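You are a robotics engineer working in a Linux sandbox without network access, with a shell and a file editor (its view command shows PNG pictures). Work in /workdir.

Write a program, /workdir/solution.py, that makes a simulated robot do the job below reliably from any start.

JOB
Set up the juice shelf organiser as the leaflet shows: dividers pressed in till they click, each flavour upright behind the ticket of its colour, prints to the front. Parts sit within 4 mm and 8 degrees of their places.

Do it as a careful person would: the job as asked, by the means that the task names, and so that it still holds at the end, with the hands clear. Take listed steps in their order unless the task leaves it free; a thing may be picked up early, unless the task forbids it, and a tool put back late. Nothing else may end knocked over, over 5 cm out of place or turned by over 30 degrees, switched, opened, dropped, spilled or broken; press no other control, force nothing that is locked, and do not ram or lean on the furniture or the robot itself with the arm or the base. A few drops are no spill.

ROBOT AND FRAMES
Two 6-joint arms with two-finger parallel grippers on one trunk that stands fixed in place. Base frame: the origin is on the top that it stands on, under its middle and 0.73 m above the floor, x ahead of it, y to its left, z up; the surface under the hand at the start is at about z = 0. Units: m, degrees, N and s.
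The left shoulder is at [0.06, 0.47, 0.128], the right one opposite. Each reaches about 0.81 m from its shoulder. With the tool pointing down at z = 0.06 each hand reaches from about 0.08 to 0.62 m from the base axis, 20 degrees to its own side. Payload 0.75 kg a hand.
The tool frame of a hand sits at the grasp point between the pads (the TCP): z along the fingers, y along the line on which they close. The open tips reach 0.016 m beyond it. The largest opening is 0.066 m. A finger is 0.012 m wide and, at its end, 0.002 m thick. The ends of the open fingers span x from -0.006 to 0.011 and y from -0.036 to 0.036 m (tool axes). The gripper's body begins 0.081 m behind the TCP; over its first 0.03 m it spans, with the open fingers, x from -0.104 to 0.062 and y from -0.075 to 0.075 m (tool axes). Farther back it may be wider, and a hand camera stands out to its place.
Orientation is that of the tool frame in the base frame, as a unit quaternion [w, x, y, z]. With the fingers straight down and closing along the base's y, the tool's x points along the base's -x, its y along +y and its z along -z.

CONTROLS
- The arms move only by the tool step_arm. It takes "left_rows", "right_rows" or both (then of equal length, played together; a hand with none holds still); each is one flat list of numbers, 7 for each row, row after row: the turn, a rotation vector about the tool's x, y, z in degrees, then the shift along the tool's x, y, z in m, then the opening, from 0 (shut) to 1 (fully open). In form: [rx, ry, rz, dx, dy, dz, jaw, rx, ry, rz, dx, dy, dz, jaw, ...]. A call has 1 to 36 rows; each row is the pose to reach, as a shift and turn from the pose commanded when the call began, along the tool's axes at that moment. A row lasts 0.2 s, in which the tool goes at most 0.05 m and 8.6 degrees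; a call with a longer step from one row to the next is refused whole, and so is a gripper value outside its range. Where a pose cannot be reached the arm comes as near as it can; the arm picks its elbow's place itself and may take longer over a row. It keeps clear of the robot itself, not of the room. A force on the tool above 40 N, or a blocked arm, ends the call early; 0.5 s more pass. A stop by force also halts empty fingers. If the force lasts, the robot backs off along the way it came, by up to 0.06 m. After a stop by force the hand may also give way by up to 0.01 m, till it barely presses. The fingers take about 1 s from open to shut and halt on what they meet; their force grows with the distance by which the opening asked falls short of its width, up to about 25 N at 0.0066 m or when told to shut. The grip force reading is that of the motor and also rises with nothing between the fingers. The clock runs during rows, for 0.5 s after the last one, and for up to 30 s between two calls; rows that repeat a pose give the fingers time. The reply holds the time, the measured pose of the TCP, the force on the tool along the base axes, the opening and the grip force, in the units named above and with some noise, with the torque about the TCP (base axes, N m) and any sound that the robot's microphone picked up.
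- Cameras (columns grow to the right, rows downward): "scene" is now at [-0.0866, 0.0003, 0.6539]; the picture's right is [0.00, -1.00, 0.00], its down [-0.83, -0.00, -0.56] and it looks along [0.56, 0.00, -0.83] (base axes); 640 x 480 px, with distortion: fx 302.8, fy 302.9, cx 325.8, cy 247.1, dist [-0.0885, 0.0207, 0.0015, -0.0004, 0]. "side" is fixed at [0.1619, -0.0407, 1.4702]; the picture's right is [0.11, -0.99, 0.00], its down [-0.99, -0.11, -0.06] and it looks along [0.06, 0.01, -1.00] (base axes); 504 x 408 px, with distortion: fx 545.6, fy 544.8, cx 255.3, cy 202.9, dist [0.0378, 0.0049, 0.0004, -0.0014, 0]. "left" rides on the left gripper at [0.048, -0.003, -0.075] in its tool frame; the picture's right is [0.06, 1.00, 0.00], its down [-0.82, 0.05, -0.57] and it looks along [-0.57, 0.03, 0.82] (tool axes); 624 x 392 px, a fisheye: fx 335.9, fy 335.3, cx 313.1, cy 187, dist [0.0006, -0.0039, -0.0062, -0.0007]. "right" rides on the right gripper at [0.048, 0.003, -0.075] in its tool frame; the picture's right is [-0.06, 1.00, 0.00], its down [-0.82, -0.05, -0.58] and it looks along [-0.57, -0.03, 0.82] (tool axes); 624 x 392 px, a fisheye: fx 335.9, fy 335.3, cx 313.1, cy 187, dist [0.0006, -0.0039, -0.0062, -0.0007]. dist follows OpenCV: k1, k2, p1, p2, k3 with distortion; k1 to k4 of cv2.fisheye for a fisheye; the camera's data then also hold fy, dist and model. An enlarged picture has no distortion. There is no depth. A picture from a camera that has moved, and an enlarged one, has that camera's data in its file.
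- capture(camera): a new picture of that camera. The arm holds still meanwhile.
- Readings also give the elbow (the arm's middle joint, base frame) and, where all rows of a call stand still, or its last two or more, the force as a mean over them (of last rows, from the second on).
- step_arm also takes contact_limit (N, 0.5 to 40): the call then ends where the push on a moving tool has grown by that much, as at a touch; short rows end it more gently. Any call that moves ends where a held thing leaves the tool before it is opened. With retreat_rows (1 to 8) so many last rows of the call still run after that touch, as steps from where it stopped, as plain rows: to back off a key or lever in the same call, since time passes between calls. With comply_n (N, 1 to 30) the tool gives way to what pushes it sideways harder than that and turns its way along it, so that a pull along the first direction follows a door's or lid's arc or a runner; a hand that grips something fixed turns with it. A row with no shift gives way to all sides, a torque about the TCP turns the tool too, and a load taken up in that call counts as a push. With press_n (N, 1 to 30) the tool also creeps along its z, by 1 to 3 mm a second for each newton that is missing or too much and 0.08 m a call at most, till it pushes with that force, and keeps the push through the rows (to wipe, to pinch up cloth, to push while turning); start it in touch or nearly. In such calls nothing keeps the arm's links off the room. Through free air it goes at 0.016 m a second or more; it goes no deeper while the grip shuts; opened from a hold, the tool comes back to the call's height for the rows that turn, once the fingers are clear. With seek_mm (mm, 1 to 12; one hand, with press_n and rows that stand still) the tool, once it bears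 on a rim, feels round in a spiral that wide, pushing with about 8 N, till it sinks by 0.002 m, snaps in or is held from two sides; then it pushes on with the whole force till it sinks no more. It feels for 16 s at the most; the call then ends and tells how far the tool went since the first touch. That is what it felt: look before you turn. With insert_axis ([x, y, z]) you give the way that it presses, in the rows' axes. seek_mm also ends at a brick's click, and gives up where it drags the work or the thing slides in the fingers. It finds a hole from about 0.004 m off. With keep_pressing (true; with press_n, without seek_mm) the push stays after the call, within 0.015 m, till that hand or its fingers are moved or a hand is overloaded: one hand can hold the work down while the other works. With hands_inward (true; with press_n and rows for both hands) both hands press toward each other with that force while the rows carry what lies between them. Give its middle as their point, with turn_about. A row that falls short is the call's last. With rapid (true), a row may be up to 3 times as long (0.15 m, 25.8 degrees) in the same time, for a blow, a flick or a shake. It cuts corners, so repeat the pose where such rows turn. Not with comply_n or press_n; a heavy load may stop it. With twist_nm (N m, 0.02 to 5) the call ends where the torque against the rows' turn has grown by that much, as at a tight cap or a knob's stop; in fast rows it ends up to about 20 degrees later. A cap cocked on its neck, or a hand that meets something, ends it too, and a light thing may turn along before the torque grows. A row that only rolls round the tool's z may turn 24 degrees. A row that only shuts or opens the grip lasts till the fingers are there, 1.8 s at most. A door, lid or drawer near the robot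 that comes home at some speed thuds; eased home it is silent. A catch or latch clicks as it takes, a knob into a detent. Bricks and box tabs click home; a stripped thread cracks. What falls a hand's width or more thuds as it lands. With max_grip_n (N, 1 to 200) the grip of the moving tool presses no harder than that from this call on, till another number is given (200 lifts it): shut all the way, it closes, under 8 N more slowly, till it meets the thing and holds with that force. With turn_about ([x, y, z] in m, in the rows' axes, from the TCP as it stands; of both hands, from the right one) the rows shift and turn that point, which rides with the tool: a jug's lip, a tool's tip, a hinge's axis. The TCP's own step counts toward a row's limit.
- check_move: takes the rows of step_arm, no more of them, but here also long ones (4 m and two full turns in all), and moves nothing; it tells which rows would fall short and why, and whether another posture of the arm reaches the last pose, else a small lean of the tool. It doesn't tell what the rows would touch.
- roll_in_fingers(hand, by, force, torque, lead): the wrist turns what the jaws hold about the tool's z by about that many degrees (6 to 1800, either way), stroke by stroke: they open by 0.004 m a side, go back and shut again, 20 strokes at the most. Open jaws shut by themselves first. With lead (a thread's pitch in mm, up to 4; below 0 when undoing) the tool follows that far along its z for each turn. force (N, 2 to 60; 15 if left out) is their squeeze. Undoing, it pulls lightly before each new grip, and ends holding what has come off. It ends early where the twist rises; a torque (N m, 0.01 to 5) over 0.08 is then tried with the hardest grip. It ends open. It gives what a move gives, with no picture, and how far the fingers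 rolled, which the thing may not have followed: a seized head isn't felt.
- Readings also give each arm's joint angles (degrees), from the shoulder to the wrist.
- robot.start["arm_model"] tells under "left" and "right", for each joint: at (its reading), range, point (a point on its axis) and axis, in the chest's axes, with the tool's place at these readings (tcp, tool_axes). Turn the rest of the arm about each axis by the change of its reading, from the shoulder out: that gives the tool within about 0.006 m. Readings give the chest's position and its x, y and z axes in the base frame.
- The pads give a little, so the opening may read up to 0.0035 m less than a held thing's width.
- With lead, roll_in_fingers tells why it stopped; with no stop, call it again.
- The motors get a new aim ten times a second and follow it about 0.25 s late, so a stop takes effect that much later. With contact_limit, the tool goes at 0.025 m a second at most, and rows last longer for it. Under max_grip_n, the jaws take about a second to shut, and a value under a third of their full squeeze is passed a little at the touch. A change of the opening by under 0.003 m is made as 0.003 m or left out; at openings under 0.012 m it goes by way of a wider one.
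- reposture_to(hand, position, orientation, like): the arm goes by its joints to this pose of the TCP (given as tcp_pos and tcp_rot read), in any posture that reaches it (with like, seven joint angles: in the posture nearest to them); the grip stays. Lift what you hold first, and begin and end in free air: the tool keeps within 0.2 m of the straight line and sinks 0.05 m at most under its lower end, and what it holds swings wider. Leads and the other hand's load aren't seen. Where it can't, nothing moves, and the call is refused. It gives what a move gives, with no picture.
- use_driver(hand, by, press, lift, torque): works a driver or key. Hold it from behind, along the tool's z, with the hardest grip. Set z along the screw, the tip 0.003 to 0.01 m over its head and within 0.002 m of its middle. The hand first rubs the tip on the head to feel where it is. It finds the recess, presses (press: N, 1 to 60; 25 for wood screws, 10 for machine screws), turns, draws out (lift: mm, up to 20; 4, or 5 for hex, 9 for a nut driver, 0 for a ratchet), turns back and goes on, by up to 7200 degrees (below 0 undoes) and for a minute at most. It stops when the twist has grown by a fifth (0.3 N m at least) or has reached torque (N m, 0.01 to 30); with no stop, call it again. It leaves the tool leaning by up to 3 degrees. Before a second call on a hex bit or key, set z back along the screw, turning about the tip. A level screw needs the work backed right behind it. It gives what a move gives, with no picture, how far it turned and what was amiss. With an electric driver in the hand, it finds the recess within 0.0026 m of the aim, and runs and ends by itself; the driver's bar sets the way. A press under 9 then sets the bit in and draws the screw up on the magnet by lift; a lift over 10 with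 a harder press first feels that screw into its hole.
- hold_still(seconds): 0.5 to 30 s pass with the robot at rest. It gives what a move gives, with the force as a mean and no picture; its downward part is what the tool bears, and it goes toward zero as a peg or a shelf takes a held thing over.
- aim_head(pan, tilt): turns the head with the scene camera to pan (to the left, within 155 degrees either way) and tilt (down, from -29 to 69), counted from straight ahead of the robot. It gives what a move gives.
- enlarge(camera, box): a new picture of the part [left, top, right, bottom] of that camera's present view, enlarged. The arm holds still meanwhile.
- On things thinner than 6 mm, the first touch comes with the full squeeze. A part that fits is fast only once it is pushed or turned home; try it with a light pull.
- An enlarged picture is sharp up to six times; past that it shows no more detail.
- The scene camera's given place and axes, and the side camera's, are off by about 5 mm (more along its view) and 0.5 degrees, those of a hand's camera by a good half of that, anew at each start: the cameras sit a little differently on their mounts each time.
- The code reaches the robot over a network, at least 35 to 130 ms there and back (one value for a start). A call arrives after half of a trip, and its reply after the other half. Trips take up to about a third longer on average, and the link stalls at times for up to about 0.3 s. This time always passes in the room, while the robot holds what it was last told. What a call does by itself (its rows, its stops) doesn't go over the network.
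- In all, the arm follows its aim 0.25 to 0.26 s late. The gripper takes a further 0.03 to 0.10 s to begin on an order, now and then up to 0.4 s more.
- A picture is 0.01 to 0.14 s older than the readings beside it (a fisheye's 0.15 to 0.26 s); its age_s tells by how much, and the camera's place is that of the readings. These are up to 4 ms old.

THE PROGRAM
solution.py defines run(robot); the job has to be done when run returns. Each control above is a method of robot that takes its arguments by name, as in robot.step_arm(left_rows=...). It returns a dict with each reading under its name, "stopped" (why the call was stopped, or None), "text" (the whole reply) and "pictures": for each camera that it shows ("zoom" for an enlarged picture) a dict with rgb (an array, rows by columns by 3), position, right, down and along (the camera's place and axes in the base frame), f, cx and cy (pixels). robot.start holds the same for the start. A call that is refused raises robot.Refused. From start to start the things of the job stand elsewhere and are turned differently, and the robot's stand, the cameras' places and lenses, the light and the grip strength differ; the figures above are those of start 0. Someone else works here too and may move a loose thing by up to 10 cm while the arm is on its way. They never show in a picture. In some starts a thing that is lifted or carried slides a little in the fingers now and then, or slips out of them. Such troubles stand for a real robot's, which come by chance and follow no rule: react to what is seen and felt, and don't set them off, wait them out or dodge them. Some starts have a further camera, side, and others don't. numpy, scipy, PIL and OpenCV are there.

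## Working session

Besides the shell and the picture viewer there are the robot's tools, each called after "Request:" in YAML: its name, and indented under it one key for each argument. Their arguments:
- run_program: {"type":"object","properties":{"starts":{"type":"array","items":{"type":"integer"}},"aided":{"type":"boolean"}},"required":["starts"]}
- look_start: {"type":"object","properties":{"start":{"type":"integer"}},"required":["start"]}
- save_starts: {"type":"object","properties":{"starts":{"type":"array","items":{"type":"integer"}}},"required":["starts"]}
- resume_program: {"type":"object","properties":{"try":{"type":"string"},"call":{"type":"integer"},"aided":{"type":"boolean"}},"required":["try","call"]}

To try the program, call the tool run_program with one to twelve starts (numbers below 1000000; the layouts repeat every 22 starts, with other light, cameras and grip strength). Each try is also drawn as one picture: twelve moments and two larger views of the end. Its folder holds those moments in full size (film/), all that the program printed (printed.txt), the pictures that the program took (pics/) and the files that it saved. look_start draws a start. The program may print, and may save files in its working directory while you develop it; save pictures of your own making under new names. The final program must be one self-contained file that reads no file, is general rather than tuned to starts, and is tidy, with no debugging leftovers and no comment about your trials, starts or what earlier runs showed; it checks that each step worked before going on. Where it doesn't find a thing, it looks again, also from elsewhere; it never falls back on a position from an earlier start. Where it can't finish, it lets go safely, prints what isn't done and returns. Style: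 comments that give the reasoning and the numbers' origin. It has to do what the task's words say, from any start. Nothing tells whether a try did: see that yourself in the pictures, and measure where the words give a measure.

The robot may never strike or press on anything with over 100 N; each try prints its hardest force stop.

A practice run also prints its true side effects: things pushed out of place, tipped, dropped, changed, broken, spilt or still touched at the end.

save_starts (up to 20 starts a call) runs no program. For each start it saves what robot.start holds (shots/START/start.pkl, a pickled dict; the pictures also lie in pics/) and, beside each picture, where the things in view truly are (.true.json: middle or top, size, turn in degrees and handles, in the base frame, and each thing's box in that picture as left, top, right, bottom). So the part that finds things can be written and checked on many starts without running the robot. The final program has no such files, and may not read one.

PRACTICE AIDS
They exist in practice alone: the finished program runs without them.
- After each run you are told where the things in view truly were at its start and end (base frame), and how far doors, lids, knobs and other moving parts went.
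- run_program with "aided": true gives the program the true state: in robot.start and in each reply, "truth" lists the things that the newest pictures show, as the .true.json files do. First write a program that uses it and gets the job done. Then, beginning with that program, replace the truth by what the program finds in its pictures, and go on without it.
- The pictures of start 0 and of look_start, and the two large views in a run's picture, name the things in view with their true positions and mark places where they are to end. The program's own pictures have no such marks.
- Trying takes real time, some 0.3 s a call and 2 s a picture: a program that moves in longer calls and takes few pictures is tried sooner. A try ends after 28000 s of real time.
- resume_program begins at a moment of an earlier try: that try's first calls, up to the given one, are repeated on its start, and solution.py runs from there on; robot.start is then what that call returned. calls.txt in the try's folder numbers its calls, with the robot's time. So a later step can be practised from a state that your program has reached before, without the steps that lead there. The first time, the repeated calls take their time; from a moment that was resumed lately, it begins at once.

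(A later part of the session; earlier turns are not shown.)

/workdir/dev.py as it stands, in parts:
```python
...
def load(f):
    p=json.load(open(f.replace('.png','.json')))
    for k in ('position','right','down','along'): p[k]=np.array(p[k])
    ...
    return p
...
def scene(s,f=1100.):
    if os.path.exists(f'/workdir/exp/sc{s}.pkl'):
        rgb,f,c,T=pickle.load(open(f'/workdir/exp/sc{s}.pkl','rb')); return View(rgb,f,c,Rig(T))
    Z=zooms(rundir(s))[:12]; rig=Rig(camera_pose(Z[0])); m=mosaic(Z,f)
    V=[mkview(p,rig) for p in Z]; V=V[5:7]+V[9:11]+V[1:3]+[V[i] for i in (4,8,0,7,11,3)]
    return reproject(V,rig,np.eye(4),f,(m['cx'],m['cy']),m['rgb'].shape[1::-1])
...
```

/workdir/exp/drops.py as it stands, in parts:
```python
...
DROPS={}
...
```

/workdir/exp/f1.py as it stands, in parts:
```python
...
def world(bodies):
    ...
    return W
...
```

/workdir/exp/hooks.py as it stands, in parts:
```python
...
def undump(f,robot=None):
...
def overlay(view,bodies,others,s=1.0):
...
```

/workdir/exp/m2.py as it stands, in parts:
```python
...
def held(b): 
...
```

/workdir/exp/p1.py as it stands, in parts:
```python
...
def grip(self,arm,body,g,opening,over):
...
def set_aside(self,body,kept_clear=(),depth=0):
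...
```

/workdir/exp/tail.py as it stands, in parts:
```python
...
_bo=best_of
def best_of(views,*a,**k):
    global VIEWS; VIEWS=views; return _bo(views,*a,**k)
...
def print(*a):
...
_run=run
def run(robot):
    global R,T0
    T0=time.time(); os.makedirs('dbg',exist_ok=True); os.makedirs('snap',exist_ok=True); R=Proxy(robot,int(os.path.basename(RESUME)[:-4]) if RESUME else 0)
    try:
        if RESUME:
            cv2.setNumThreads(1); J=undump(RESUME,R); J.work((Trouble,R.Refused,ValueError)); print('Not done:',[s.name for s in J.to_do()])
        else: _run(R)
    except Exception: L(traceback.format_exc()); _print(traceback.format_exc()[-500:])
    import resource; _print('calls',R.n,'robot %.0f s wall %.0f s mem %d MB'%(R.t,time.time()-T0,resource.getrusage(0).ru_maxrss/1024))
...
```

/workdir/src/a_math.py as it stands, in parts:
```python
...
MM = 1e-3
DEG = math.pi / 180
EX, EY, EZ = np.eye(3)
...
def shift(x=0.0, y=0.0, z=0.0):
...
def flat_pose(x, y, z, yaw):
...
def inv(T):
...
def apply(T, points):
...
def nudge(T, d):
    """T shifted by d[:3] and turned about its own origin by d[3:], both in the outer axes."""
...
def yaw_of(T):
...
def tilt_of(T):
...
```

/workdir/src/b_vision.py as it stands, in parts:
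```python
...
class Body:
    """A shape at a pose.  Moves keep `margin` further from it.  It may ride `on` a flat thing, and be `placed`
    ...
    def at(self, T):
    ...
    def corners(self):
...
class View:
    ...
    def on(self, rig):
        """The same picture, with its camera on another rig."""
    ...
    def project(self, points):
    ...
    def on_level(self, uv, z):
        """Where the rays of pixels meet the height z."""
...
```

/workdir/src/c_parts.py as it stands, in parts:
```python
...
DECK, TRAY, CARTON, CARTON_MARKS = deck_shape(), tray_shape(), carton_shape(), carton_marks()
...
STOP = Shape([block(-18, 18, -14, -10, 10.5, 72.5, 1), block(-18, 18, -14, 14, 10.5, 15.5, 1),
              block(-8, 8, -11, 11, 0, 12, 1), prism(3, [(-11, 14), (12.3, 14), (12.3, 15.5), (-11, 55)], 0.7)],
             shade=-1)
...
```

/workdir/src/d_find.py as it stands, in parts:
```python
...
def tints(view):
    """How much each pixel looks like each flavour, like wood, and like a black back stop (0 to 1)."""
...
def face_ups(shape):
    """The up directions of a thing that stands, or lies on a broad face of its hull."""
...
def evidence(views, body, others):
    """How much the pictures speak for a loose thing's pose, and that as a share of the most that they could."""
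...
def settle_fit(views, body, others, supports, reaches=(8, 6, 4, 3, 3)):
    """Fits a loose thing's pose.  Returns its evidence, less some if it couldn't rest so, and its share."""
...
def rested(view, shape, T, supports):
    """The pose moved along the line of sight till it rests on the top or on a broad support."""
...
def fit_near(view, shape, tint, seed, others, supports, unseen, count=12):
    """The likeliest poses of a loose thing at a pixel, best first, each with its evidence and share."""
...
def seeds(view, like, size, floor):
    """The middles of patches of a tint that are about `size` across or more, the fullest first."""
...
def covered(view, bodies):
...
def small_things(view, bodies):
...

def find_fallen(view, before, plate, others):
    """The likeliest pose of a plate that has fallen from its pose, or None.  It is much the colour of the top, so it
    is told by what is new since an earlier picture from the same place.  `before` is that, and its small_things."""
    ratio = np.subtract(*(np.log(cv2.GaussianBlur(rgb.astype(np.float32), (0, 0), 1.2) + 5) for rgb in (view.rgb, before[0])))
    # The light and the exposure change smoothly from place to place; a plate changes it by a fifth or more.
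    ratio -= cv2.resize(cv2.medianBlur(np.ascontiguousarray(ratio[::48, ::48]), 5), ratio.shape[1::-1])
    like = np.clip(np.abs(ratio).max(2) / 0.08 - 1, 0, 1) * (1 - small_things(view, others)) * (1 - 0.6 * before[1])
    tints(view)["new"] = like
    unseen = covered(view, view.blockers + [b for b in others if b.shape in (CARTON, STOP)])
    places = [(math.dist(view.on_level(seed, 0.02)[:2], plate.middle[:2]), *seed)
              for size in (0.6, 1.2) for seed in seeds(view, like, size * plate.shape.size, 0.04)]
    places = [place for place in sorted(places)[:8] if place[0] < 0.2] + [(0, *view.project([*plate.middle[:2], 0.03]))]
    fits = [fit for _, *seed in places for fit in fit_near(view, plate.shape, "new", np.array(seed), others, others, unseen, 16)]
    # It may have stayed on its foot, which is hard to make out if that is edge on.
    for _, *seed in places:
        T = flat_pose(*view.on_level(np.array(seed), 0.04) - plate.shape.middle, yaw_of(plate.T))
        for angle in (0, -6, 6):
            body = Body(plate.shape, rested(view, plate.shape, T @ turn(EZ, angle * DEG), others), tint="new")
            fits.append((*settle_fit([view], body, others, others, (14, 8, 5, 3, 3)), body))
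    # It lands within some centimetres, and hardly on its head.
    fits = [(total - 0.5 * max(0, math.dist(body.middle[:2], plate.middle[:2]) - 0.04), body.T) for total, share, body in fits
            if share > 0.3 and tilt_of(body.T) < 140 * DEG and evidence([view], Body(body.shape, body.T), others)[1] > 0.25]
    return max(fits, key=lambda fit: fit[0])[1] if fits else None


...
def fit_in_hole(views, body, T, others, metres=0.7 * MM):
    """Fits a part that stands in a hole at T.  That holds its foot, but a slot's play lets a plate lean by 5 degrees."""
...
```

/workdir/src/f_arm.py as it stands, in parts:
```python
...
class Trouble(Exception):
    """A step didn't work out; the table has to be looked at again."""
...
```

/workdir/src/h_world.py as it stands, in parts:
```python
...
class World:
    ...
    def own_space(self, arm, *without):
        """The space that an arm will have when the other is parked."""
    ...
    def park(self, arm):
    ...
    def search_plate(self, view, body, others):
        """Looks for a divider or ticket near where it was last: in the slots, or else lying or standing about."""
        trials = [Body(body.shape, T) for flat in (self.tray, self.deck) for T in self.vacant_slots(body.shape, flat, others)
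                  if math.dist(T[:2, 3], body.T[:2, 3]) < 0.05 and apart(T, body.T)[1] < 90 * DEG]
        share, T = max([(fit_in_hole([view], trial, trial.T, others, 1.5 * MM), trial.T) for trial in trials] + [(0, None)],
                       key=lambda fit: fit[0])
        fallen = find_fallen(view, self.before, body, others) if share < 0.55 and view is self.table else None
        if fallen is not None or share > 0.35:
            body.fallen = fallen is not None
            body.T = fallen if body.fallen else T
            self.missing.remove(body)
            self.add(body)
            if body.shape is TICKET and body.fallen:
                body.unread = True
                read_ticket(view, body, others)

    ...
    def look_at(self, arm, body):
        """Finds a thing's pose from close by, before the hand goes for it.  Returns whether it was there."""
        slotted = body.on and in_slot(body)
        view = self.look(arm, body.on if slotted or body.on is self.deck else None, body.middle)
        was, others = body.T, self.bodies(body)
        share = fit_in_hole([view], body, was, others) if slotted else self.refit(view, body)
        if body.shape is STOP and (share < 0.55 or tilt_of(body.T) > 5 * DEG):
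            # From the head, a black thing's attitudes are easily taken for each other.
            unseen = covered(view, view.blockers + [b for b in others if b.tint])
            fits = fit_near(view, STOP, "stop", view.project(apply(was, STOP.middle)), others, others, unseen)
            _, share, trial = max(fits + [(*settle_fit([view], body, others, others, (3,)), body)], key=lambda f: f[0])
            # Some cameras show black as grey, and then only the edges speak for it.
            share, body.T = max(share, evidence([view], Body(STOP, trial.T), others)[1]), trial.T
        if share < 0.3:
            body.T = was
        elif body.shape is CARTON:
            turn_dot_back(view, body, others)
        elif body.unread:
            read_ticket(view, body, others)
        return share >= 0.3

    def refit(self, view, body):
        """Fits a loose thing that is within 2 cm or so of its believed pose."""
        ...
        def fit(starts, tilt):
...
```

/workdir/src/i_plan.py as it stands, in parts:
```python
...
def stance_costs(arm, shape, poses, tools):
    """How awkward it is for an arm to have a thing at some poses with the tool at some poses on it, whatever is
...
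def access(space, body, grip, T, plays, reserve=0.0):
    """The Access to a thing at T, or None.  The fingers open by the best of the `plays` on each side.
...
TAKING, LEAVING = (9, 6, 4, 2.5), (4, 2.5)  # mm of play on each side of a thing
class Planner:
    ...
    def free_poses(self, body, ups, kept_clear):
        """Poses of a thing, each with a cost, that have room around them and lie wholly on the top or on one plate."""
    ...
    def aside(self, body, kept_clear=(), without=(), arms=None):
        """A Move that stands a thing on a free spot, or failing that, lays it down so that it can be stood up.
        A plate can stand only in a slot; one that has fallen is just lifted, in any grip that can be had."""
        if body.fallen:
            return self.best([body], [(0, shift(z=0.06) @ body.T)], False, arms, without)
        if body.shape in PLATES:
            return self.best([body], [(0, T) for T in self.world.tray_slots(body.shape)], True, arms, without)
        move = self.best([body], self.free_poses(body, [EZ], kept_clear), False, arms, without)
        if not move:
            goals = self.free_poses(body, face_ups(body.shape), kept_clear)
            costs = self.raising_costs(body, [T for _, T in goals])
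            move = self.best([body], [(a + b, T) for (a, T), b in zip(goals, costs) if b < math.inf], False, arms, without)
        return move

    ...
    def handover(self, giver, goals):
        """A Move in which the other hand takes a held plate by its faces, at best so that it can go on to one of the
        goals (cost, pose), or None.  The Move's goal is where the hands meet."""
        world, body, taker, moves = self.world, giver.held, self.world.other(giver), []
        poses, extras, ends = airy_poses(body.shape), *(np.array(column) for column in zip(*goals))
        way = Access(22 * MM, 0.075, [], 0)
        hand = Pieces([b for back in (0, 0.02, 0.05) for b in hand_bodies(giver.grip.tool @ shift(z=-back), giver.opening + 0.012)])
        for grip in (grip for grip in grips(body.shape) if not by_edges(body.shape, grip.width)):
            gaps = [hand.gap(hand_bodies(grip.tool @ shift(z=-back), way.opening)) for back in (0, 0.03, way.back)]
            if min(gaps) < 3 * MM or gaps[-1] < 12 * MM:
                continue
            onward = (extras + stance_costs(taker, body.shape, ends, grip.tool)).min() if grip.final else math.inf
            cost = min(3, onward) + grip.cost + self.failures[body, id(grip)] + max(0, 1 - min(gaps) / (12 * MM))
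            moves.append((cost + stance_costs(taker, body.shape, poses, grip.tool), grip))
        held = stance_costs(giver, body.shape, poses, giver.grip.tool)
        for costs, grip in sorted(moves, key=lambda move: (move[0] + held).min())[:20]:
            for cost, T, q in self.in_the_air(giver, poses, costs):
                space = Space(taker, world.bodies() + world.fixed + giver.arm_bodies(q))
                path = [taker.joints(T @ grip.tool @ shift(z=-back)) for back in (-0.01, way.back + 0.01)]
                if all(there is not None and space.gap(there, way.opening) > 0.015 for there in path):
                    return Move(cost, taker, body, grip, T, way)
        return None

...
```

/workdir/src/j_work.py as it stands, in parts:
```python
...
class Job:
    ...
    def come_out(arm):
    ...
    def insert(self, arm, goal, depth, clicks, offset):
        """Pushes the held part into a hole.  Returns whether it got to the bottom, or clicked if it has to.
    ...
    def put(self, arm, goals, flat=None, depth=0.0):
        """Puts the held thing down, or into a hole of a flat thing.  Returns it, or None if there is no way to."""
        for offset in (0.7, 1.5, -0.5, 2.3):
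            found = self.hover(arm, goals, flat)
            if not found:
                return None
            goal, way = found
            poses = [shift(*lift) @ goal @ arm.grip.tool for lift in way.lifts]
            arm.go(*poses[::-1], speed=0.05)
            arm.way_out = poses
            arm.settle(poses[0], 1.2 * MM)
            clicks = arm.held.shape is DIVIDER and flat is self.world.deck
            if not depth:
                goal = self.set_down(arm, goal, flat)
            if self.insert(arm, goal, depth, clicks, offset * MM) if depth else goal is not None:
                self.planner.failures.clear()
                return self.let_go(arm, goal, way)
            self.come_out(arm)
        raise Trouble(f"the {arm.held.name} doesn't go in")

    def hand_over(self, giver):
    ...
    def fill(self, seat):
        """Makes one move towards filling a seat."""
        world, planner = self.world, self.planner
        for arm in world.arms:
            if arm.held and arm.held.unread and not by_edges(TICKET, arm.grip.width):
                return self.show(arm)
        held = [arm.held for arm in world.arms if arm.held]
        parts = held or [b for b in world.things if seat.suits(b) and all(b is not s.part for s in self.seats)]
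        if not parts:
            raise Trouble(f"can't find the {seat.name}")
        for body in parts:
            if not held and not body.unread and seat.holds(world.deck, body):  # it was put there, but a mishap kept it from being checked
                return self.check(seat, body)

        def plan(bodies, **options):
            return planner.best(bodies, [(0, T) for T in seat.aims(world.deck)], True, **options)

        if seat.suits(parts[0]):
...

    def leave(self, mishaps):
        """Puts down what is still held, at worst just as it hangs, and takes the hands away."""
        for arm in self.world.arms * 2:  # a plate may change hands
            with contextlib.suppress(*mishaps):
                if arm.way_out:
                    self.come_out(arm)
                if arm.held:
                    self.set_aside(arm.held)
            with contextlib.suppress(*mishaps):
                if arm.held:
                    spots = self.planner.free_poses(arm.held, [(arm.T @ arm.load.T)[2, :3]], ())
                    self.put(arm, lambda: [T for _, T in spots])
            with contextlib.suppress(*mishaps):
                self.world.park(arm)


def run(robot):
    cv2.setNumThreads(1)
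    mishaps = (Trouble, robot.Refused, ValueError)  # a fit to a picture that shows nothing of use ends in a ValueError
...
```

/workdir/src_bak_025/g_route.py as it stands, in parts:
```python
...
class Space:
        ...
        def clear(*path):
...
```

View /workdir/v/a.jpg

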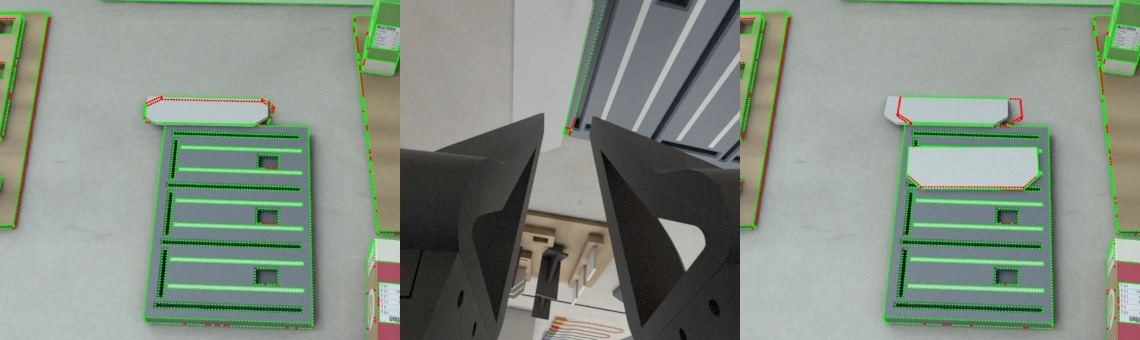

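```bash
cd /workdir && cat > exp/e38.py <<'EOF'
import sys; sys.path.insert(0,'/workdir/exp'); from ed import *
cut('d_find','def find_fallen(','def best_of(','''def fallen_poses(view, seeds_, plate, others):
    """Fits of a fallen plate at some pixels, each with its evidence and share."""
    unseen = covered(view, view.blockers + [b for b in others if b.shape in (CARTON, STOP)])
    fits = [fit for seed in seeds_ for fit in fit_near(view, plate.shape, "new", seed, others, others, unseen, 16)]
    # It may have stayed on its foot, which is hard to make out if that is edge on.
    for seed, angle in itertools.product(seeds_, (0, -6, 6)):
        T = flat_pose(*view.on_level(seed, 0.04) - plate.shape.middle, yaw_of(plate.T) + angle * DEG)
        body = Body(plate.shape, rested(view, plate.shape, T, others), tint="new")
        fits.append((*settle_fit([view], body, others, others, (14, 8, 5, 3, 3)), body))
    return fits


def find_fallen(view, before, plate, others, close=None):
    """The likeliest pose of a plate that has fallen near its pose, or None.  It is much the colour of the top, so it is
    told by what is new in the head's view since an earlier one.  `before` is that picture and its small_things.
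    One view leaves it open whether the plate lies, leans or stands; a `close` view from a hand settles that."""
    ratio = np.subtract(*(np.log(cv2.GaussianBlur(rgb.astype(np.float32), (0, 0), 1.2) + 5) for rgb in (view.rgb, before[0])))
    # The light and the exposure change smoothly from place to place; a plate changes it by a fifth or more.
    ratio -= cv2.resize(cv2.medianBlur(np.ascontiguousarray(ratio[::48, ::48]), 5), ratio.shape[1::-1])
    like = np.clip(np.abs(ratio).max(2) / 0.08 - 1, 0, 1) * (1 - small_things(view, others)) * (1 - 0.6 * before[1])
    tints(view)["new"], under = like, np.r_[plate.middle[:2], min(0.03, plate.middle[2])]

    def distance(seed):
        return math.dist(view.on_level(seed, 0.02)[:2], under[:2])

    places = sorted((seed for size in (0.6, 1.2) for seed in seeds(view, like, size * plate.shape.size, 0.04)), key=distance)
    places = [view.project(under)] + [seed for seed in places[:8] if distance(seed) < (0.05 if close else 0.2)]
    fits = [(total, body) for total, share, body in fallen_poses(view, places, plate, others) if share > 0.3]
    if close:
        tints(close)["new"] = np.full(close.rgb.shape[:2], 0.5, np.float32)
        places = [close.project(view.on_level(places[0], z)) for z in (0.005, 0.03)]
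        bodies = [plate.at(plate.T)] + [fit[-1] for fit in sorted(fits, key=lambda fit: -fit[0])[:12]]
        bodies += [fit[-1] for fit in sorted(fallen_poses(close, places, plate, others), key=lambda fit: -fit[0])[:12]]
        fits = [(settle_fit([close], body, others, others, (14, 8, 5, 3, 3))[0] +
                 settle_fit([view], Body(body.shape, body.T, tint="new"), others, others, (4, 3))[0], body) for body in bodies]
    # It lands within some centimetres, and hardly on its head.
    fits = [(total - 0.5 * max(0, math.dist(body.middle[:2], under[:2]) - 0.04), body.T) for total, body in fits
            if tilt_of(body.T) < 140 * DEG and evidence([close or view], Body(body.shape, body.T), others)[1] > 0.25]
    if not fits:
        return None
    # What seems to lie within a few degrees of level does lie level, and both fingertips have to get down to it.
    T, middle = max(fits, key=lambda fit: fit[0])[1], shift(*plate.shape.middle)
    normal = T[:3, plate.shape.corners.max(0).argmin()]
    if abs(normal[2]) > math.cos(7 * DEG):
        T = nudge(T @ middle, np.r_[0, 0, 0, np.cross(normal, EZ) * np.sign(normal[2])]) @ inv(middle)
        return rested(close or view, plate.shape, T, others)
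    return T


''')
sub('h_world','''            body.fallen = fallen is not None
''','''            body.fallen = body.doubtful = fallen is not None
''')
sub('h_world','''        share = fit_in_hole([view], body, was, others) if slotted else self.refit(view, body)
''','''        if body.fallen:
            found = find_fallen(self.table, self.before, body, others, view)
            self.table.made.clear()
            body.T, share = (was, 0) if found is None else (found, 1)
        else:
            share = fit_in_hole([view], body, was, others) if slotted else self.refit(view, body)
''')
sub('i_plan','''            onward = (extras + stance_costs(taker, body.shape, ends, grip.tool)).min() if grip.final else math.inf
            cost = min(3, onward) + grip.cost''','''            onward = extras + stance_costs(taker, body.shape, ends, grip.tool) if grip.final else []
            onward = next((onward[k] for k in np.argsort(onward) if onward[k] < 3 and
                           access(world.own_space(taker), body, grip, ends[k], LEAVING, 12 * MM)), 3)
            cost = onward + grip.cost''')
sub('j_work','''        held = [arm.held for arm in world.arms if arm.held]
        parts = held or''','''        held = [arm.held for arm in world.arms if arm.held]
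        if not held and any(self.set_aside(body) for body in world.things if body.fallen):  # it may cover a slot
            return
        parts = held or''')
sub('j_work','''        raise Trouble(f"the {arm.held.name} doesn't go in")
''','''        arm.grip = arm.grip._replace(final=False)  # so that it is gripped anew
        raise Trouble(f"the {arm.held.name} doesn't go in")
''')
cut('j_work','    def leave(','def run(','''    def leave(self, mishaps):
        """Puts down what is still held, at worst just as it hangs, and takes the hands away."""
        for arm in self.world.arms:
            with contextlib.suppress(*mishaps):
                if arm.way_out:
                    self.come_out(arm)
                if arm.held and self.planner.aside(arm.held):
                    self.set_aside(arm.held)
            with contextlib.suppress(*mishaps):
                if arm.held:
                    ups = [(arm.T @ arm.load.T)[2, :3], -arm.grip.tool[:3, 2], *face_ups(arm.held.shape)]
                    spots = self.planner.free_poses(arm.held, ups, ())
                    self.put(arm, lambda: [T for _, T in spots])
            with contextlib.suppress(*mishaps):
                self.world.park(arm)


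''')
EOF
python3 exp/e38.py; sed -n '/^def nudge/,/^def apart/p' src/a_math.py; cat > /tmp/t.py <<'EOF'
from dev import *
import glob
ims=[]
for run,n,m in (('032_start17',95,97),('032_start17',95,99),('032_start2',490,492),('032_start20',333,335),('032_start17',464,466),('032_start17',523,525)):
    J=undump(f'runs/{run}/snap/{n}.pkl',None); W=J.world
    v,_=undump(f'runs/{run}/dbg/{n:04d}_survey.pkl',None)
    c,others,b,T=undump(f'runs/{run}/dbg/{m:04d}_at.pkl',None); b.T=T
    t=time.time(); F=find_fallen(v,W.before,b,others,c)
    print(run,m,F is not None and ((apply(F,b.shape.middle)/MM).round(),round(tilt_of(F)/DEG),round(evidence([c],Body(b.shape,F),others)[1],2)),round(time.time()-t))
    b.T=T if F is None else F
    u,w=v.project(b.middle).astype(int)
    ims.append(np.vstack([cv2.resize(overlay(c,[b],others),(220,220)),cv2.resize(overlay(v,[b],others)[w-130:w+130,u-130:u+130],(220,220))]))
cv2.imwrite('v/a.jpg',np.hstack(ims))
EOF
./py /tmp/t.py
```

```text
def nudge(T, d):
    """T shifted by d[:3] and turned about its own origin by d[3:], both in the outer axes."""
    return pose(rot(d[3:]) @ T[:3, :3], T[:3, 3] + d[:3])


def between(A, B):
    """The nudge that takes A to B."""
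    return np.r_[B[:3, 3] - A[:3, 3], rotvec(B[:3, :3] @ A[:3, :3].T)]


def apart(A, B):
032_start17 97 (array([365.,  34.,  14.]), 66, np.float64(0.45)) 5
032_start17 99 (array([365.,  33.,  12.]), 67, np.float64(0.39)) 3
032_start2 492 (array([432., 104.,   2.]), 90, np.float64(0.35)) 4
032_start20 335 (array([208., 231.,  45.]), 3, np.float64(0.42)) 4
032_start17 466 (array([253., -22.,  18.]), 90, np.float64(0.4)) 3
032_start17 525 (array([232.,  64.,  44.]), 10, np.float64(0.42)) 3
```

View /workdir/v/a.jpg

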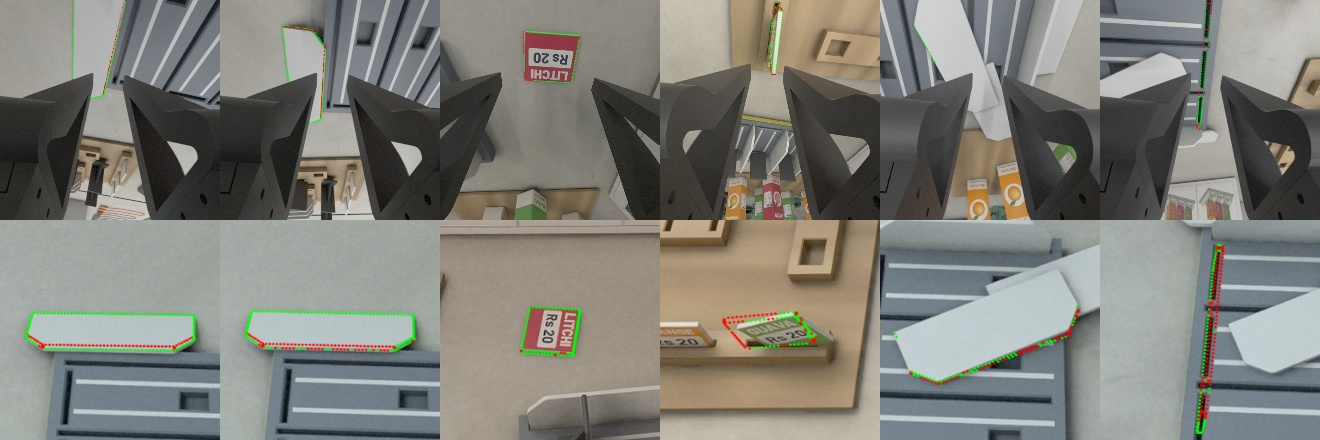

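```bash
cd /workdir && cat > exp/e39.py <<'EOF'
import sys; sys.path.insert(0,'/workdir/exp'); from ed import *
sub('d_find','''        fits = [(settle_fit([close], body, others, others, (14, 8, 5, 3, 3))[0] +
                 settle_fit([view], Body(body.shape, body.T, tint="new"), others, others, (4, 3))[0], body) for body in bodies]
''','''        fits = [(settle_fit([close], body, others, others, (14, 8, 5, 3, 3))[0],
                 *settle_fit([view], Body(body.shape, body.T, tint="new"), others, others, (4, 3)), body) for body in bodies]
        fits = [(near + far, body) for near, far, share, body in fits if share > 0.3]
''')
EOF
python3 exp/e39.py; ./py /tmp/t.py; ./py exp/p2.py 2>&1 | cut -c1-150 | awk '{print $1,$2,$3,$4, gsub(/HO/,"")}' | tr '\n' ';'
./mk 7000; echo "DROP_PLAN=dict(divider=1,ticket=2,stop=1,carton=2)" >> solution.py; cat exp/drops.py >> solution.py;  ./py -c "compile(open('solution.py').read(),'s','exec')"
```

```text
032_start17 97 (array([365.,  34.,  14.]), 66, np.float64(0.45)) 5
032_start17 99 (array([365.,  33.,  12.]), 67, np.float64(0.39)) 3
032_start2 492 (array([432., 104.,   2.]), 90, np.float64(0.35)) 4
032_start20 335 False 4
032_start17 466 False 3
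032_start17 525 (array([232.,  64.,  44.]), 10, np.float64(0.42)) 3
2 1 True 1s 1;2 3 True 1s 0;2 7 True 1s 0;2 8 True 3s 2;2 8 True 3s 2;2 8 True 2s 1;2 8 True 1s 0;17 1 True 2s 1;17 7 True 1s 0;17 8 True 4s 3;17 9 True 2s 1;16 1 True 7s 1;16 3 True 2s 1;16 7 True 4s 3;16 7 False 7s 4;16 7 True 3s 2;16 7 True 4s 3;16 9 True 2s 1;
```

Request:
run_program:
  starts: [22,23,25,30]
  aided: true

```text
start 22: the program ran to its end; ended at 803 s after 430 calls; force stops 0; side effects: none; picture: runs/033_start22/film.png
truly, at the start (base frame, m): lane deck middle [0.378, 0.014, 0.008], turned 37.0 degrees; back stop middle [0.321, 0.454, 0.044], turned 106.0 degrees; back stop middle [0.451, 0.158, 0.014], turned 35.0 degrees; back stop middle [0.32, 0.297, 0.045], turned 70.0 degrees; guava shelf ticket middle [0.266, 0.273, 0.031], turned -90.0 degrees; litchi shelf ticket middle [0.265, 0.423, 0.031], turned -90.0 degrees; orange shelf ticket middle [0.265, 0.348, 0.031], turned -90.0 degrees; guava drink carton middle [0.114, -0.2, 0.06], turned -117.0 degrees; litchi drink carton middle [0.279, -0.282, 0.068], turned -147.0 degrees; orange drink carton middle [0.262, -0.361, 0.068], turned 76.0 degrees; guava drink carton middle [0.374, -0.386, 0.068], turned 38.0 degrees; litchi drink carton middle [0.493, -0.357, 0.068], turned 26.0 degrees; orange drink carton middle [0.444, -0.262, 0.068], turned -56.0 degrees; lane divider middle [0.435, 0.453, 0.034], turned -90.0 degrees; lane divider middle [0.435, 0.417, 0.034], turned -90.0 degrees; lane divider middle [0.435, 0.381, 0.034], turned -90.0 degrees
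truly, at the end (base frame, m): lane deck middle [0.233, 0.007, 0.008], turned 169.0 degrees; back stop middle [0.291, -0.041, 0.042], turned 169.0 degrees; back stop middle [0.33, 0.138, 0.014], turned 0.0 degrees; back stop middle [0.225, -0.027, 0.042], turned 169.0 degrees; guava shelf ticket middle [0.266, 0.273, 0.031], turned -90.0 degrees; litchi shelf ticket middle [0.265, 0.423, 0.031], turned -90.0 degrees; orange shelf ticket middle [0.265, 0.348, 0.031], turned -90.0 degrees; guava drink carton middle [0.114, -0.2, 0.06], turned -117.0 degrees; litchi drink carton middle [0.279, -0.282, 0.068], turned -147.0 degrees; orange drink carton middle [0.262, -0.361, 0.068], turned 76.0 degrees; guava drink carton middle [0.374, -0.386, 0.068], turned 38.0 degrees; litchi drink carton middle [0.493, -0.357, 0.068], turned 26.0 degrees; orange drink carton middle [0.444, -0.262, 0.068], turned -56.0 degrees; lane divider middle [0.135, 0.026, 0.03], turned 169.0 degrees; lane divider middle [0.2, 0.013, 0.03], turned 169.0 degrees; lane divider middle [0.265, 0.0, 0.03], turned 169.0 degrees
Looking again: dev drop
Looking again: dev drop
Looking again: no way to take the back stop
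Looking again: no way to take the back stop
Looking again: no way to take the back stop
Looking again: no way to take the back stop
Looking again: no way to take the back stop
Looking again: no way to take the back stop
Looking again: no way to take the back stop
Looking again: no way to take the back stop
Looking again: no way to take the back stop
Not done: back stop, guava ticket, litchi ticket, orange ticket, back guava carton, back litchi carton, back orange carton, front guava carton, front litchi carton, front orange carton
calls 430 robot 803 s wall 1039 s mem 627 MB

start 23: the program ran to its end; ended at 1913 s after 744 calls; force stops 0; side effects: none; picture: runs/033_start23/film.png
truly, at the start (base frame, m): lane deck middle [0.32, 0.041, 0.008], turned -61.0 degrees; back stop middle [0.471, 0.161, 0.014], turned 8.0 degrees; back stop middle [0.344, 0.497, 0.036], turned 119.0 degrees; back stop middle [0.327, 0.419, 0.044], turned 66.0 degrees; guava shelf ticket middle [0.266, 0.272, 0.031], turned -88.0 degrees; litchi shelf ticket middle [0.261, 0.422, 0.031], turned -88.0 degrees; orange shelf ticket middle [0.264, 0.347, 0.031], turned -88.0 degrees; guava drink carton middle [0.14, -0.096, 0.024], turned -26.0 degrees; litchi drink carton middle [0.31, -0.376, 0.068], turned -68.0 degrees; orange drink carton middle [0.135, -0.342, 0.024], turned -16.0 degrees; guava drink carton middle [0.42, -0.4, 0.068], turned 52.0 degrees; litchi drink carton middle [0.501, -0.381, 0.068], turned -36.0 degrees; orange drink carton middle [0.361, -0.221, 0.068], turned -91.0 degrees; lane divider middle [0.43, 0.457, 0.034], turned -88.0 degrees; lane divider middle [0.431, 0.421, 0.034], turned -88.0 degrees; lane divider middle [0.433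, 0.385, 0.034], turned -88.0 degrees
truly, at the end (base frame, m): lane deck middle [0.233, 0.033, 0.008], turned -11.0 degrees; back stop middle [0.137, -0.215, 0.036], turned -1.0 degrees; back stop middle [0.458, -0.263, 0.044], turned 0.0 degrees; back stop middle [0.171, 0.047, 0.021], turned 157.0 degrees; guava shelf ticket middle [0.266, 0.272, 0.031], turned -88.0 degrees; litchi shelf ticket middle [0.261, 0.422, 0.031], turned -88.0 degrees; orange shelf ticket middle [0.264, 0.347, 0.031], turned -88.0 degrees; guava drink carton middle [0.14, -0.096, 0.024], turned -26.0 degrees; litchi drink carton middle [0.31, -0.376, 0.068], turned -68.0 degrees; orange drink carton middle [0.135, -0.342, 0.024], turned -16.0 degrees; guava drink carton middle [0.42, -0.4, 0.068], turned 52.0 degrees; litchi drink carton middle [0.501, -0.381, 0.068], turned -36.0 degrees; orange drink carton middle [0.361, -0.221, 0.068], turned -91.0 degrees; lane divider middle [0.33, 0.014, 0.03], turned -11.0 degrees; lane divider middle [0.265, 0.026, 0.03], turned -11.0 degrees; lane divider middle [0.201, 0.039, 0.03], turned -11.0 degrees
Looking again: dev drop
Looking again: dev drop
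Not done: back stop, back stop, back stop, guava ticket, litchi ticket, orange ticket, back guava carton, back litchi carton, back orange carton, front guava carton, front litchi carton, front orange carton
calls 744 robot 1913 s wall 2287 s mem 689 MB

start 25: the program ran to its end; ended at 1856 s after 860 calls; force stops 0; side effects: none; picture: runs/033_start25/film.png
truly, at the start (base frame, m): lane deck middle [0.308, -0.088, 0.008], turned 3.0 degrees; back stop middle [0.544, 0.274, 0.018], turned -144.0 degrees; back stop middle [0.408, 0.136, 0.044], turned 179.0 degrees; back stop middle [0.335, 0.207, 0.044], turned -139.0 degrees; guava shelf ticket middle [0.247, 0.155, 0.031], turned -76.0 degrees; litchi shelf ticket middle [0.211, 0.3, 0.031], turned -76.0 degrees; orange shelf ticket middle [0.229, 0.227, 0.031], turned -76.0 degrees; guava drink carton middle [0.278, -0.353, 0.068], turned -28.0 degrees; litchi drink carton middle [0.121, -0.281, 0.06], turned -34.0 degrees; orange drink carton middle [0.321, -0.411, 0.027], turned 168.0 degrees; guava drink carton middle [0.37, -0.305, 0.068], turned 20.0 degrees; litchi drink carton middle [0.449, -0.411, 0.068], turned 151.0 degrees; orange drink carton middle [0.495, -0.278, 0.068], turned -81.0 degrees; lane divider middle [0.369, 0.37, 0.034], turned -76.0 degrees; lane divider middle [0.378, 0.335, 0.034], turned -76.0 degrees; lane divider middle [0.386, 0.3, 0.034], turned -76.0 degrees
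truly, at the end (base frame, m): lane deck middle [0.224, -0.013, 0.008], turned 175.0 degrees; back stop middle [0.155, -0.042, 0.042], turned 175.0 degrees; back stop middle [0.221, -0.048, 0.042], turned 175.0 degrees; back stop middle [0.287, -0.055, 0.042], turned 175.0 degrees; guava shelf ticket middle [0.296, 0.046, 0.027], turned -5.0 degrees; litchi shelf ticket middle [0.23, 0.052, 0.027], turned 174.0 degrees; orange shelf ticket middle [0.165, 0.059, 0.027], turned 175.0 degrees; guava drink carton middle [0.296, 0.023, 0.076], turned 174.0 degrees; litchi drink carton middle [0.23, 0.028, 0.076], turned 175.0 degrees; orange drink carton middle [0.164, 0.035, 0.076], turned 173.0 degrees; guava drink carton middle [0.292, -0.017, 0.076], turned 174.0 degrees; litchi drink carton middle [0.226, -0.011, 0.076], turned 176.0 degrees; orange drink carton middle [0.16, -0.007, 0.076], turned 175.0 degrees; lane divider middle [0.126, -0.004, 0.03], turned -5.0 degrees; lane divider middle [0.191, -0.01, 0.03], turned -5.0 degrees; lane divider middle [0.257, -0.017, 0.03], turned 174.0 degrees
Looking again: dev drop
Looking again: dev drop
Looking again: dev drop
Looking again: dev drop
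Looking again: dev drop
Looking again: dev drop
The organiser is set up.
calls 860 robot 1855 s wall 2418 s mem 708 MB

start 30: the program ran to its end; ended at 992 s after 452 calls; force stops 0; side effects: none; picture: runs/033_start30/film.png
truly, at the start (base frame, m): lane deck middle [0.272, 0.015, 0.008], turned 69.0 degrees; back stop middle [0.333, 0.206, 0.036], turned -147.0 degrees; back stop middle [0.466, 0.319, 0.042], turned -94.0 degrees; back stop middle [0.41, 0.501, 0.036], turned -60.0 degrees; guava shelf ticket middle [0.265, 0.28, 0.031], turned -90.0 degrees; litchi shelf ticket middle [0.265, 0.43, 0.031], turned -90.0 degrees; orange shelf ticket middle [0.265, 0.355, 0.031], turned -90.0 degrees; guava drink carton middle [0.144, -0.249, 0.019], turned 119.0 degrees; litchi drink carton middle [0.294, -0.393, 0.068], turned 83.0 degrees; orange drink carton middle [0.129, -0.325, 0.024], turned -3.0 degrees; guava drink carton middle [0.5, -0.294, 0.068], turned -92.0 degrees; litchi drink carton middle [0.349, -0.274, 0.068], turned -66.0 degrees; orange drink carton middle [0.402, -0.178, 0.068], turned -122.0 degrees; lane divider middle [0.435, 0.46, 0.034], turned -90.0 degrees; lane divider middle [0.435, 0.424, 0.034], turned -90.0 degrees; lane divider middle [0.435, 0.388, 0.034], turned -90.0 degrees
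truly, at the end (base frame, m): lane deck middle [0.235, 0.004, 0.008], turned 168.0 degrees; back stop middle [0.228, -0.03, 0.042], turned 168.0 degrees; back stop middle [0.513, 0.207, 0.018], turned 11.0 degrees; back stop middle [0.292, -0.044, 0.042], turned 168.0 degrees; guava shelf ticket middle [0.265, 0.282, 0.031], turned -90.0 degrees; litchi shelf ticket middle [0.265, 0.432, 0.031], turned -90.0 degrees; orange shelf ticket middle [0.265, 0.357, 0.031], turned -90.0 degrees; guava drink carton middle [0.144, -0.249, 0.019], turned 119.0 degrees; litchi drink carton middle [0.294, -0.393, 0.068], turned 83.0 degrees; orange drink carton middle [0.129, -0.325, 0.024], turned -3.0 degrees; guava drink carton middle [0.5, -0.294, 0.068], turned -92.0 degrees; litchi drink carton middle [0.349, -0.274, 0.068], turned -66.0 degrees; orange drink carton middle [0.402, -0.178, 0.068], turned -122.0 degrees; lane divider middle [0.203, 0.011, 0.03], turned 168.0 degrees; lane divider middle [0.267, -0.003, 0.03], turned 168.0 degrees; lane divider middle [0.332, -0.017, 0.03], turned 168.0 degrees
Looking again: dev drop
Looking again: dev drop
Looking again: no way to take the back stop
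Looking again: no way to take the back stop
Looking again: no way to take the back stop
Looking again: no way to take the back stop
Looking again: no way to take the back stop
Looking again: the back stop isn't where it was
Looking again: no way to take the back stop
Looking again: no way to take the back stop
Looking again: no way to take the back stop
Not done: back stop, guava ticket, litchi ticket, orange ticket, back guava carton, back litchi carton, back orange carton, front guava carton, front litchi carton, front orange carton
calls 452 robot 991 s wall 1266 s mem 689 MB
```

```bash
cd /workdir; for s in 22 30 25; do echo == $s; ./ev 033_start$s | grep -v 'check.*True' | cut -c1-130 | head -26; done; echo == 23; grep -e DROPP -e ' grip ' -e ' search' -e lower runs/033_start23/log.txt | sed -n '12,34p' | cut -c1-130
```

```text
== 22
84  heard: thud
85  DROPPED divider 0.69 [399.1 72.4]
85  : dev drop
98  search [('divider', '[389.9 43.6]', '90', '0.61')] 0
127  handover divider True ('[0.0 0.7]', np.True_, '2.8')
225  heard: thud
226  DROPPED back stop 0.78 [326.1 19.9]
226  : dev drop
239  search [('back stop', '[302.9 90.6]', '65', '0.61')] 0
285  lower back stop False [226.2 -33.3] lean 42 [-0.4 0.3 9.9 -0.4 0.2] [-0.3 36.6] TRUE [1.8 38.0]
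294  lower back stop False [226.4 -33.4] lean 41 [-0.4 -0.7 9.7 -0.2 0.1 -0.0] [-0.3 35.5] TRUE [2.0 37.1]
321  : no way to take the back stop
334  : no way to take the back stop
430  Not done: back stop, guava ticket, litchi ticket, orange ticket, back guava, back litchi carton, back orange carton
== 30
83  heard: thud
84  DROPPED divider 0.55 [452.2 239.4]
84  : dev drop
97  search [('divider', '[464.1 235.7]', '73', '0.68')] 0
125  handover divider True ('[0.0 0.1]', np.True_, '2.8')
201  heard: thud
202  DROPPED back stop 0.83 [452.2 156.0]
202  : dev drop
215  search [('back stop', '[507.9 206.3]', '91', '0.73')] 0
288  : no way to take the back stop
302  search [('back stop', '[222.3 -30.9]', '0', '0.62')] 0
302  : no way to take the back stop
314  search [('back stop', '[215.1 -29.8]', '1', '0.62')] 0
329  search [('back stop', '[279.3 -43.8]', '3', '0.60')] 0
344  search [('back stop', '[280.1 -43.9]', '0', '0.64')] 0
359  search [('back stop', '[185.1 -59.3]', '161', '0.27')] 0
364  search [('back stop', '[145.7 420.6]', '70', '0.43')] 0
370  : the back stop isn't where it was
383  search [('back stop', '[247.5 -72.9]', '90', '0.25')] 0
388  search [('back stop', '[145.3 420.4]', '70', '0.41')] 0
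393  search [('back stop', '[689.8 -132.6]', '65', '0.33')] 0
398  search [('back stop', '[227.0 -28.6]', '1', '0.62')] 0
411  search [('back stop', '[690.2 -192.1]', '113', '0.25')] 0
416  search [('back stop', '[88.1 426.1]', '113', '0.30')] 0
421  search [('back stop', '[679.4 -138.6]', '66', '0.27')] 0
426  search [('back stop', '[295.3 -40.0]', '101', '0.41')] 0
== 25
82  DROPPED divider 1.00 [327.9 -13.8]
82  : dev drop
95  search [('divider', '[329.0 -13.1]', '0', '0.75')] 0
183  heard: thud
184  DROPPED back stop 0.21 [414.4 148.4]
184  : dev drop
197  search [('back stop', '[424.1 137.4]', '68', '0.59')] 0
339  heard: thud
340  DROPPED guava ticket 0.75 [285.8 107.6]
353  search [('guava ticket', '[284.7 110.1]', '69', '0.48')] 0
381  handover guava ticket True ('[0.5 0.0]', np.True_, '2.7')
383  show guava ticket unread False [1.5 0.0 44.2 -0.0 -180.0 -0.0] False
398  handover guava ticket True ('[-1.3 0.0]', np.True_, '2.7')
423  DROPPED litchi ticket 0.80 [237.8 83.2]
436  search [('litchi ticket', '[239.5 100.5]', '104', '0.65')] 0
464  handover litchi ticket True ('[1.4 0.0]', np.True_, '2.7')
466  show litchi ticket unread False [0.0 0.0 -0.0 0.0 0.0] True
514  DROPPED guava 0.30 [379.1 -268.8]
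527  search [('guava', '[331.2 -197.5]', '92', '0.83')] 0
539  DROPPED guava 0.13 [264.8 -334.6]
552  search [('guava', '[292.6 -335.0]', '58', '0.83')] 0
860  The organiser is set up.
== 23
193 434 grip left divider [435.9 460.7 34.1] at [0.0 0.0 35.0] w 4 lean 0 open 22
213 482  lower divider True [336.7 16.6 4.0] lean 0 [-0.4 -0.6 -0.1 -0.0 0.0 -0.3] [98.6 -0.6 29.9] TRUE [98.8 -0.1 30.0] yaw 0 ti
219 494 grip left back stop [332.6 422.0 43.2] at [0.0 -12.0 62.0] w 4 lean 1 open 22
229 516 DROPPED back stop 0.76 [180.0 80.5 195.9]
242 521  search [('back stop', '[174.3 42.9 27.0]', '98', '0.56')] 0
244 542 grip left back stop [477.4 164.4 13.1] at [0.0 -3.0 25.0] w 6 lean 10 open 24
259 577  lower back stop True [398.6 121.9 13.7] lean 10 [0.2 -0.4 0.3 -0.0 0.2 0.1] [167.4 140.2 13.3] TRUE [167.6 138.5 14.0] ya
263 596 grip left back stop [429.0 139.0 13.0] at [0.0 -3.0 25.0] w 6 lean 40 open 24
278 632  lower back stop True [150.0 210.0 -0.3] lean 50 [-0.4 0.0 -0.3 0.1 0.1 0.1] [-120.4 157.3 35.6] TRUE [-120.2 157.0 36.0] 
283 658 grip left back stop [349.0 501.3 35.5] at [0.0 -12.0 62.0] w 4 lean 0 open 22
299 695  lower back stop True [430.0 140.0 -0.3] lean 1 [0.1 -0.3 -0.8 -0.0 -0.0 -0.1] [167.5 139.4 35.1] TRUE [166.7 138.3 36.0] 
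303 713 grip left back stop [151.6 210.4 36.3] at [0.0 -12.0 62.0] w 4 lean 0 open 22
320 751  lower back stop True [160.0 290.0 -0.3] lean 0 [-0.2 -1.0 0.7 -0.1 -0.1 -0.1] [-125.5 237.1 36.7] TRUE [-125.4 236.4 36.0
324 770 grip left back stop [429.5 139.2 34.8] at [0.0 -12.0 62.0] w 4 lean 0 open 22
338 800  lower back stop True [350.0 160.0 -0.3] lean 1 [-0.6 0.5 -0.6 -0.0 0.1 -0.1] [84.4 145.2 35.3] TRUE [84.9 144.9 36.0] yaw
342 818 grip left back stop [161.0 290.1 36.2] at [0.0 -12.0 62.0] w 4 lean 0 open 22
356 848  lower back stop True [210.0 170.0 -0.3] lean 0 [0.3 -1.1 -0.2 -0.2 -0.1 -0.2] [-53.9 128.1 35.7] TRUE [-53.4 128.2 36.0] 
360 865 grip left back stop [350.2 161.0 35.1] at [0.0 -12.0 62.0] w 4 lean 0 open 22
374 898  lower back stop True [150.0 250.0 -0.3] lean 1 [0.1 -1.9 0.3 -0.4 -0.1 0.3] [-127.6 195.3 36.3] TRUE [-126.4 194.4 36.0] 
378 916 grip left back stop [211.2 169.6 35.3] at [0.0 -12.0 62.0] w 4 lean 0 open 22
397 955  lower back stop True [320.0 160.0 -0.3] lean 1 [0.4 -0.7 -0.8 -0.3 -0.3 -0.1] [55.9 138.9 35.1] TRUE [56.6 138.3 36.0] ya
401 973 grip left back stop [151.0 249.3 36.2] at [0.0 -12.0 62.0] w 4 lean 0 open 22
415 1002  lower back stop True [180.0 180.0 -0.3] lean 0 [0.1 0.4 0.0 -0.0 0.1 -0.0] [-85.6 133.9 36.0] TRUE [-85.0 133.2 36.0] ya
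```

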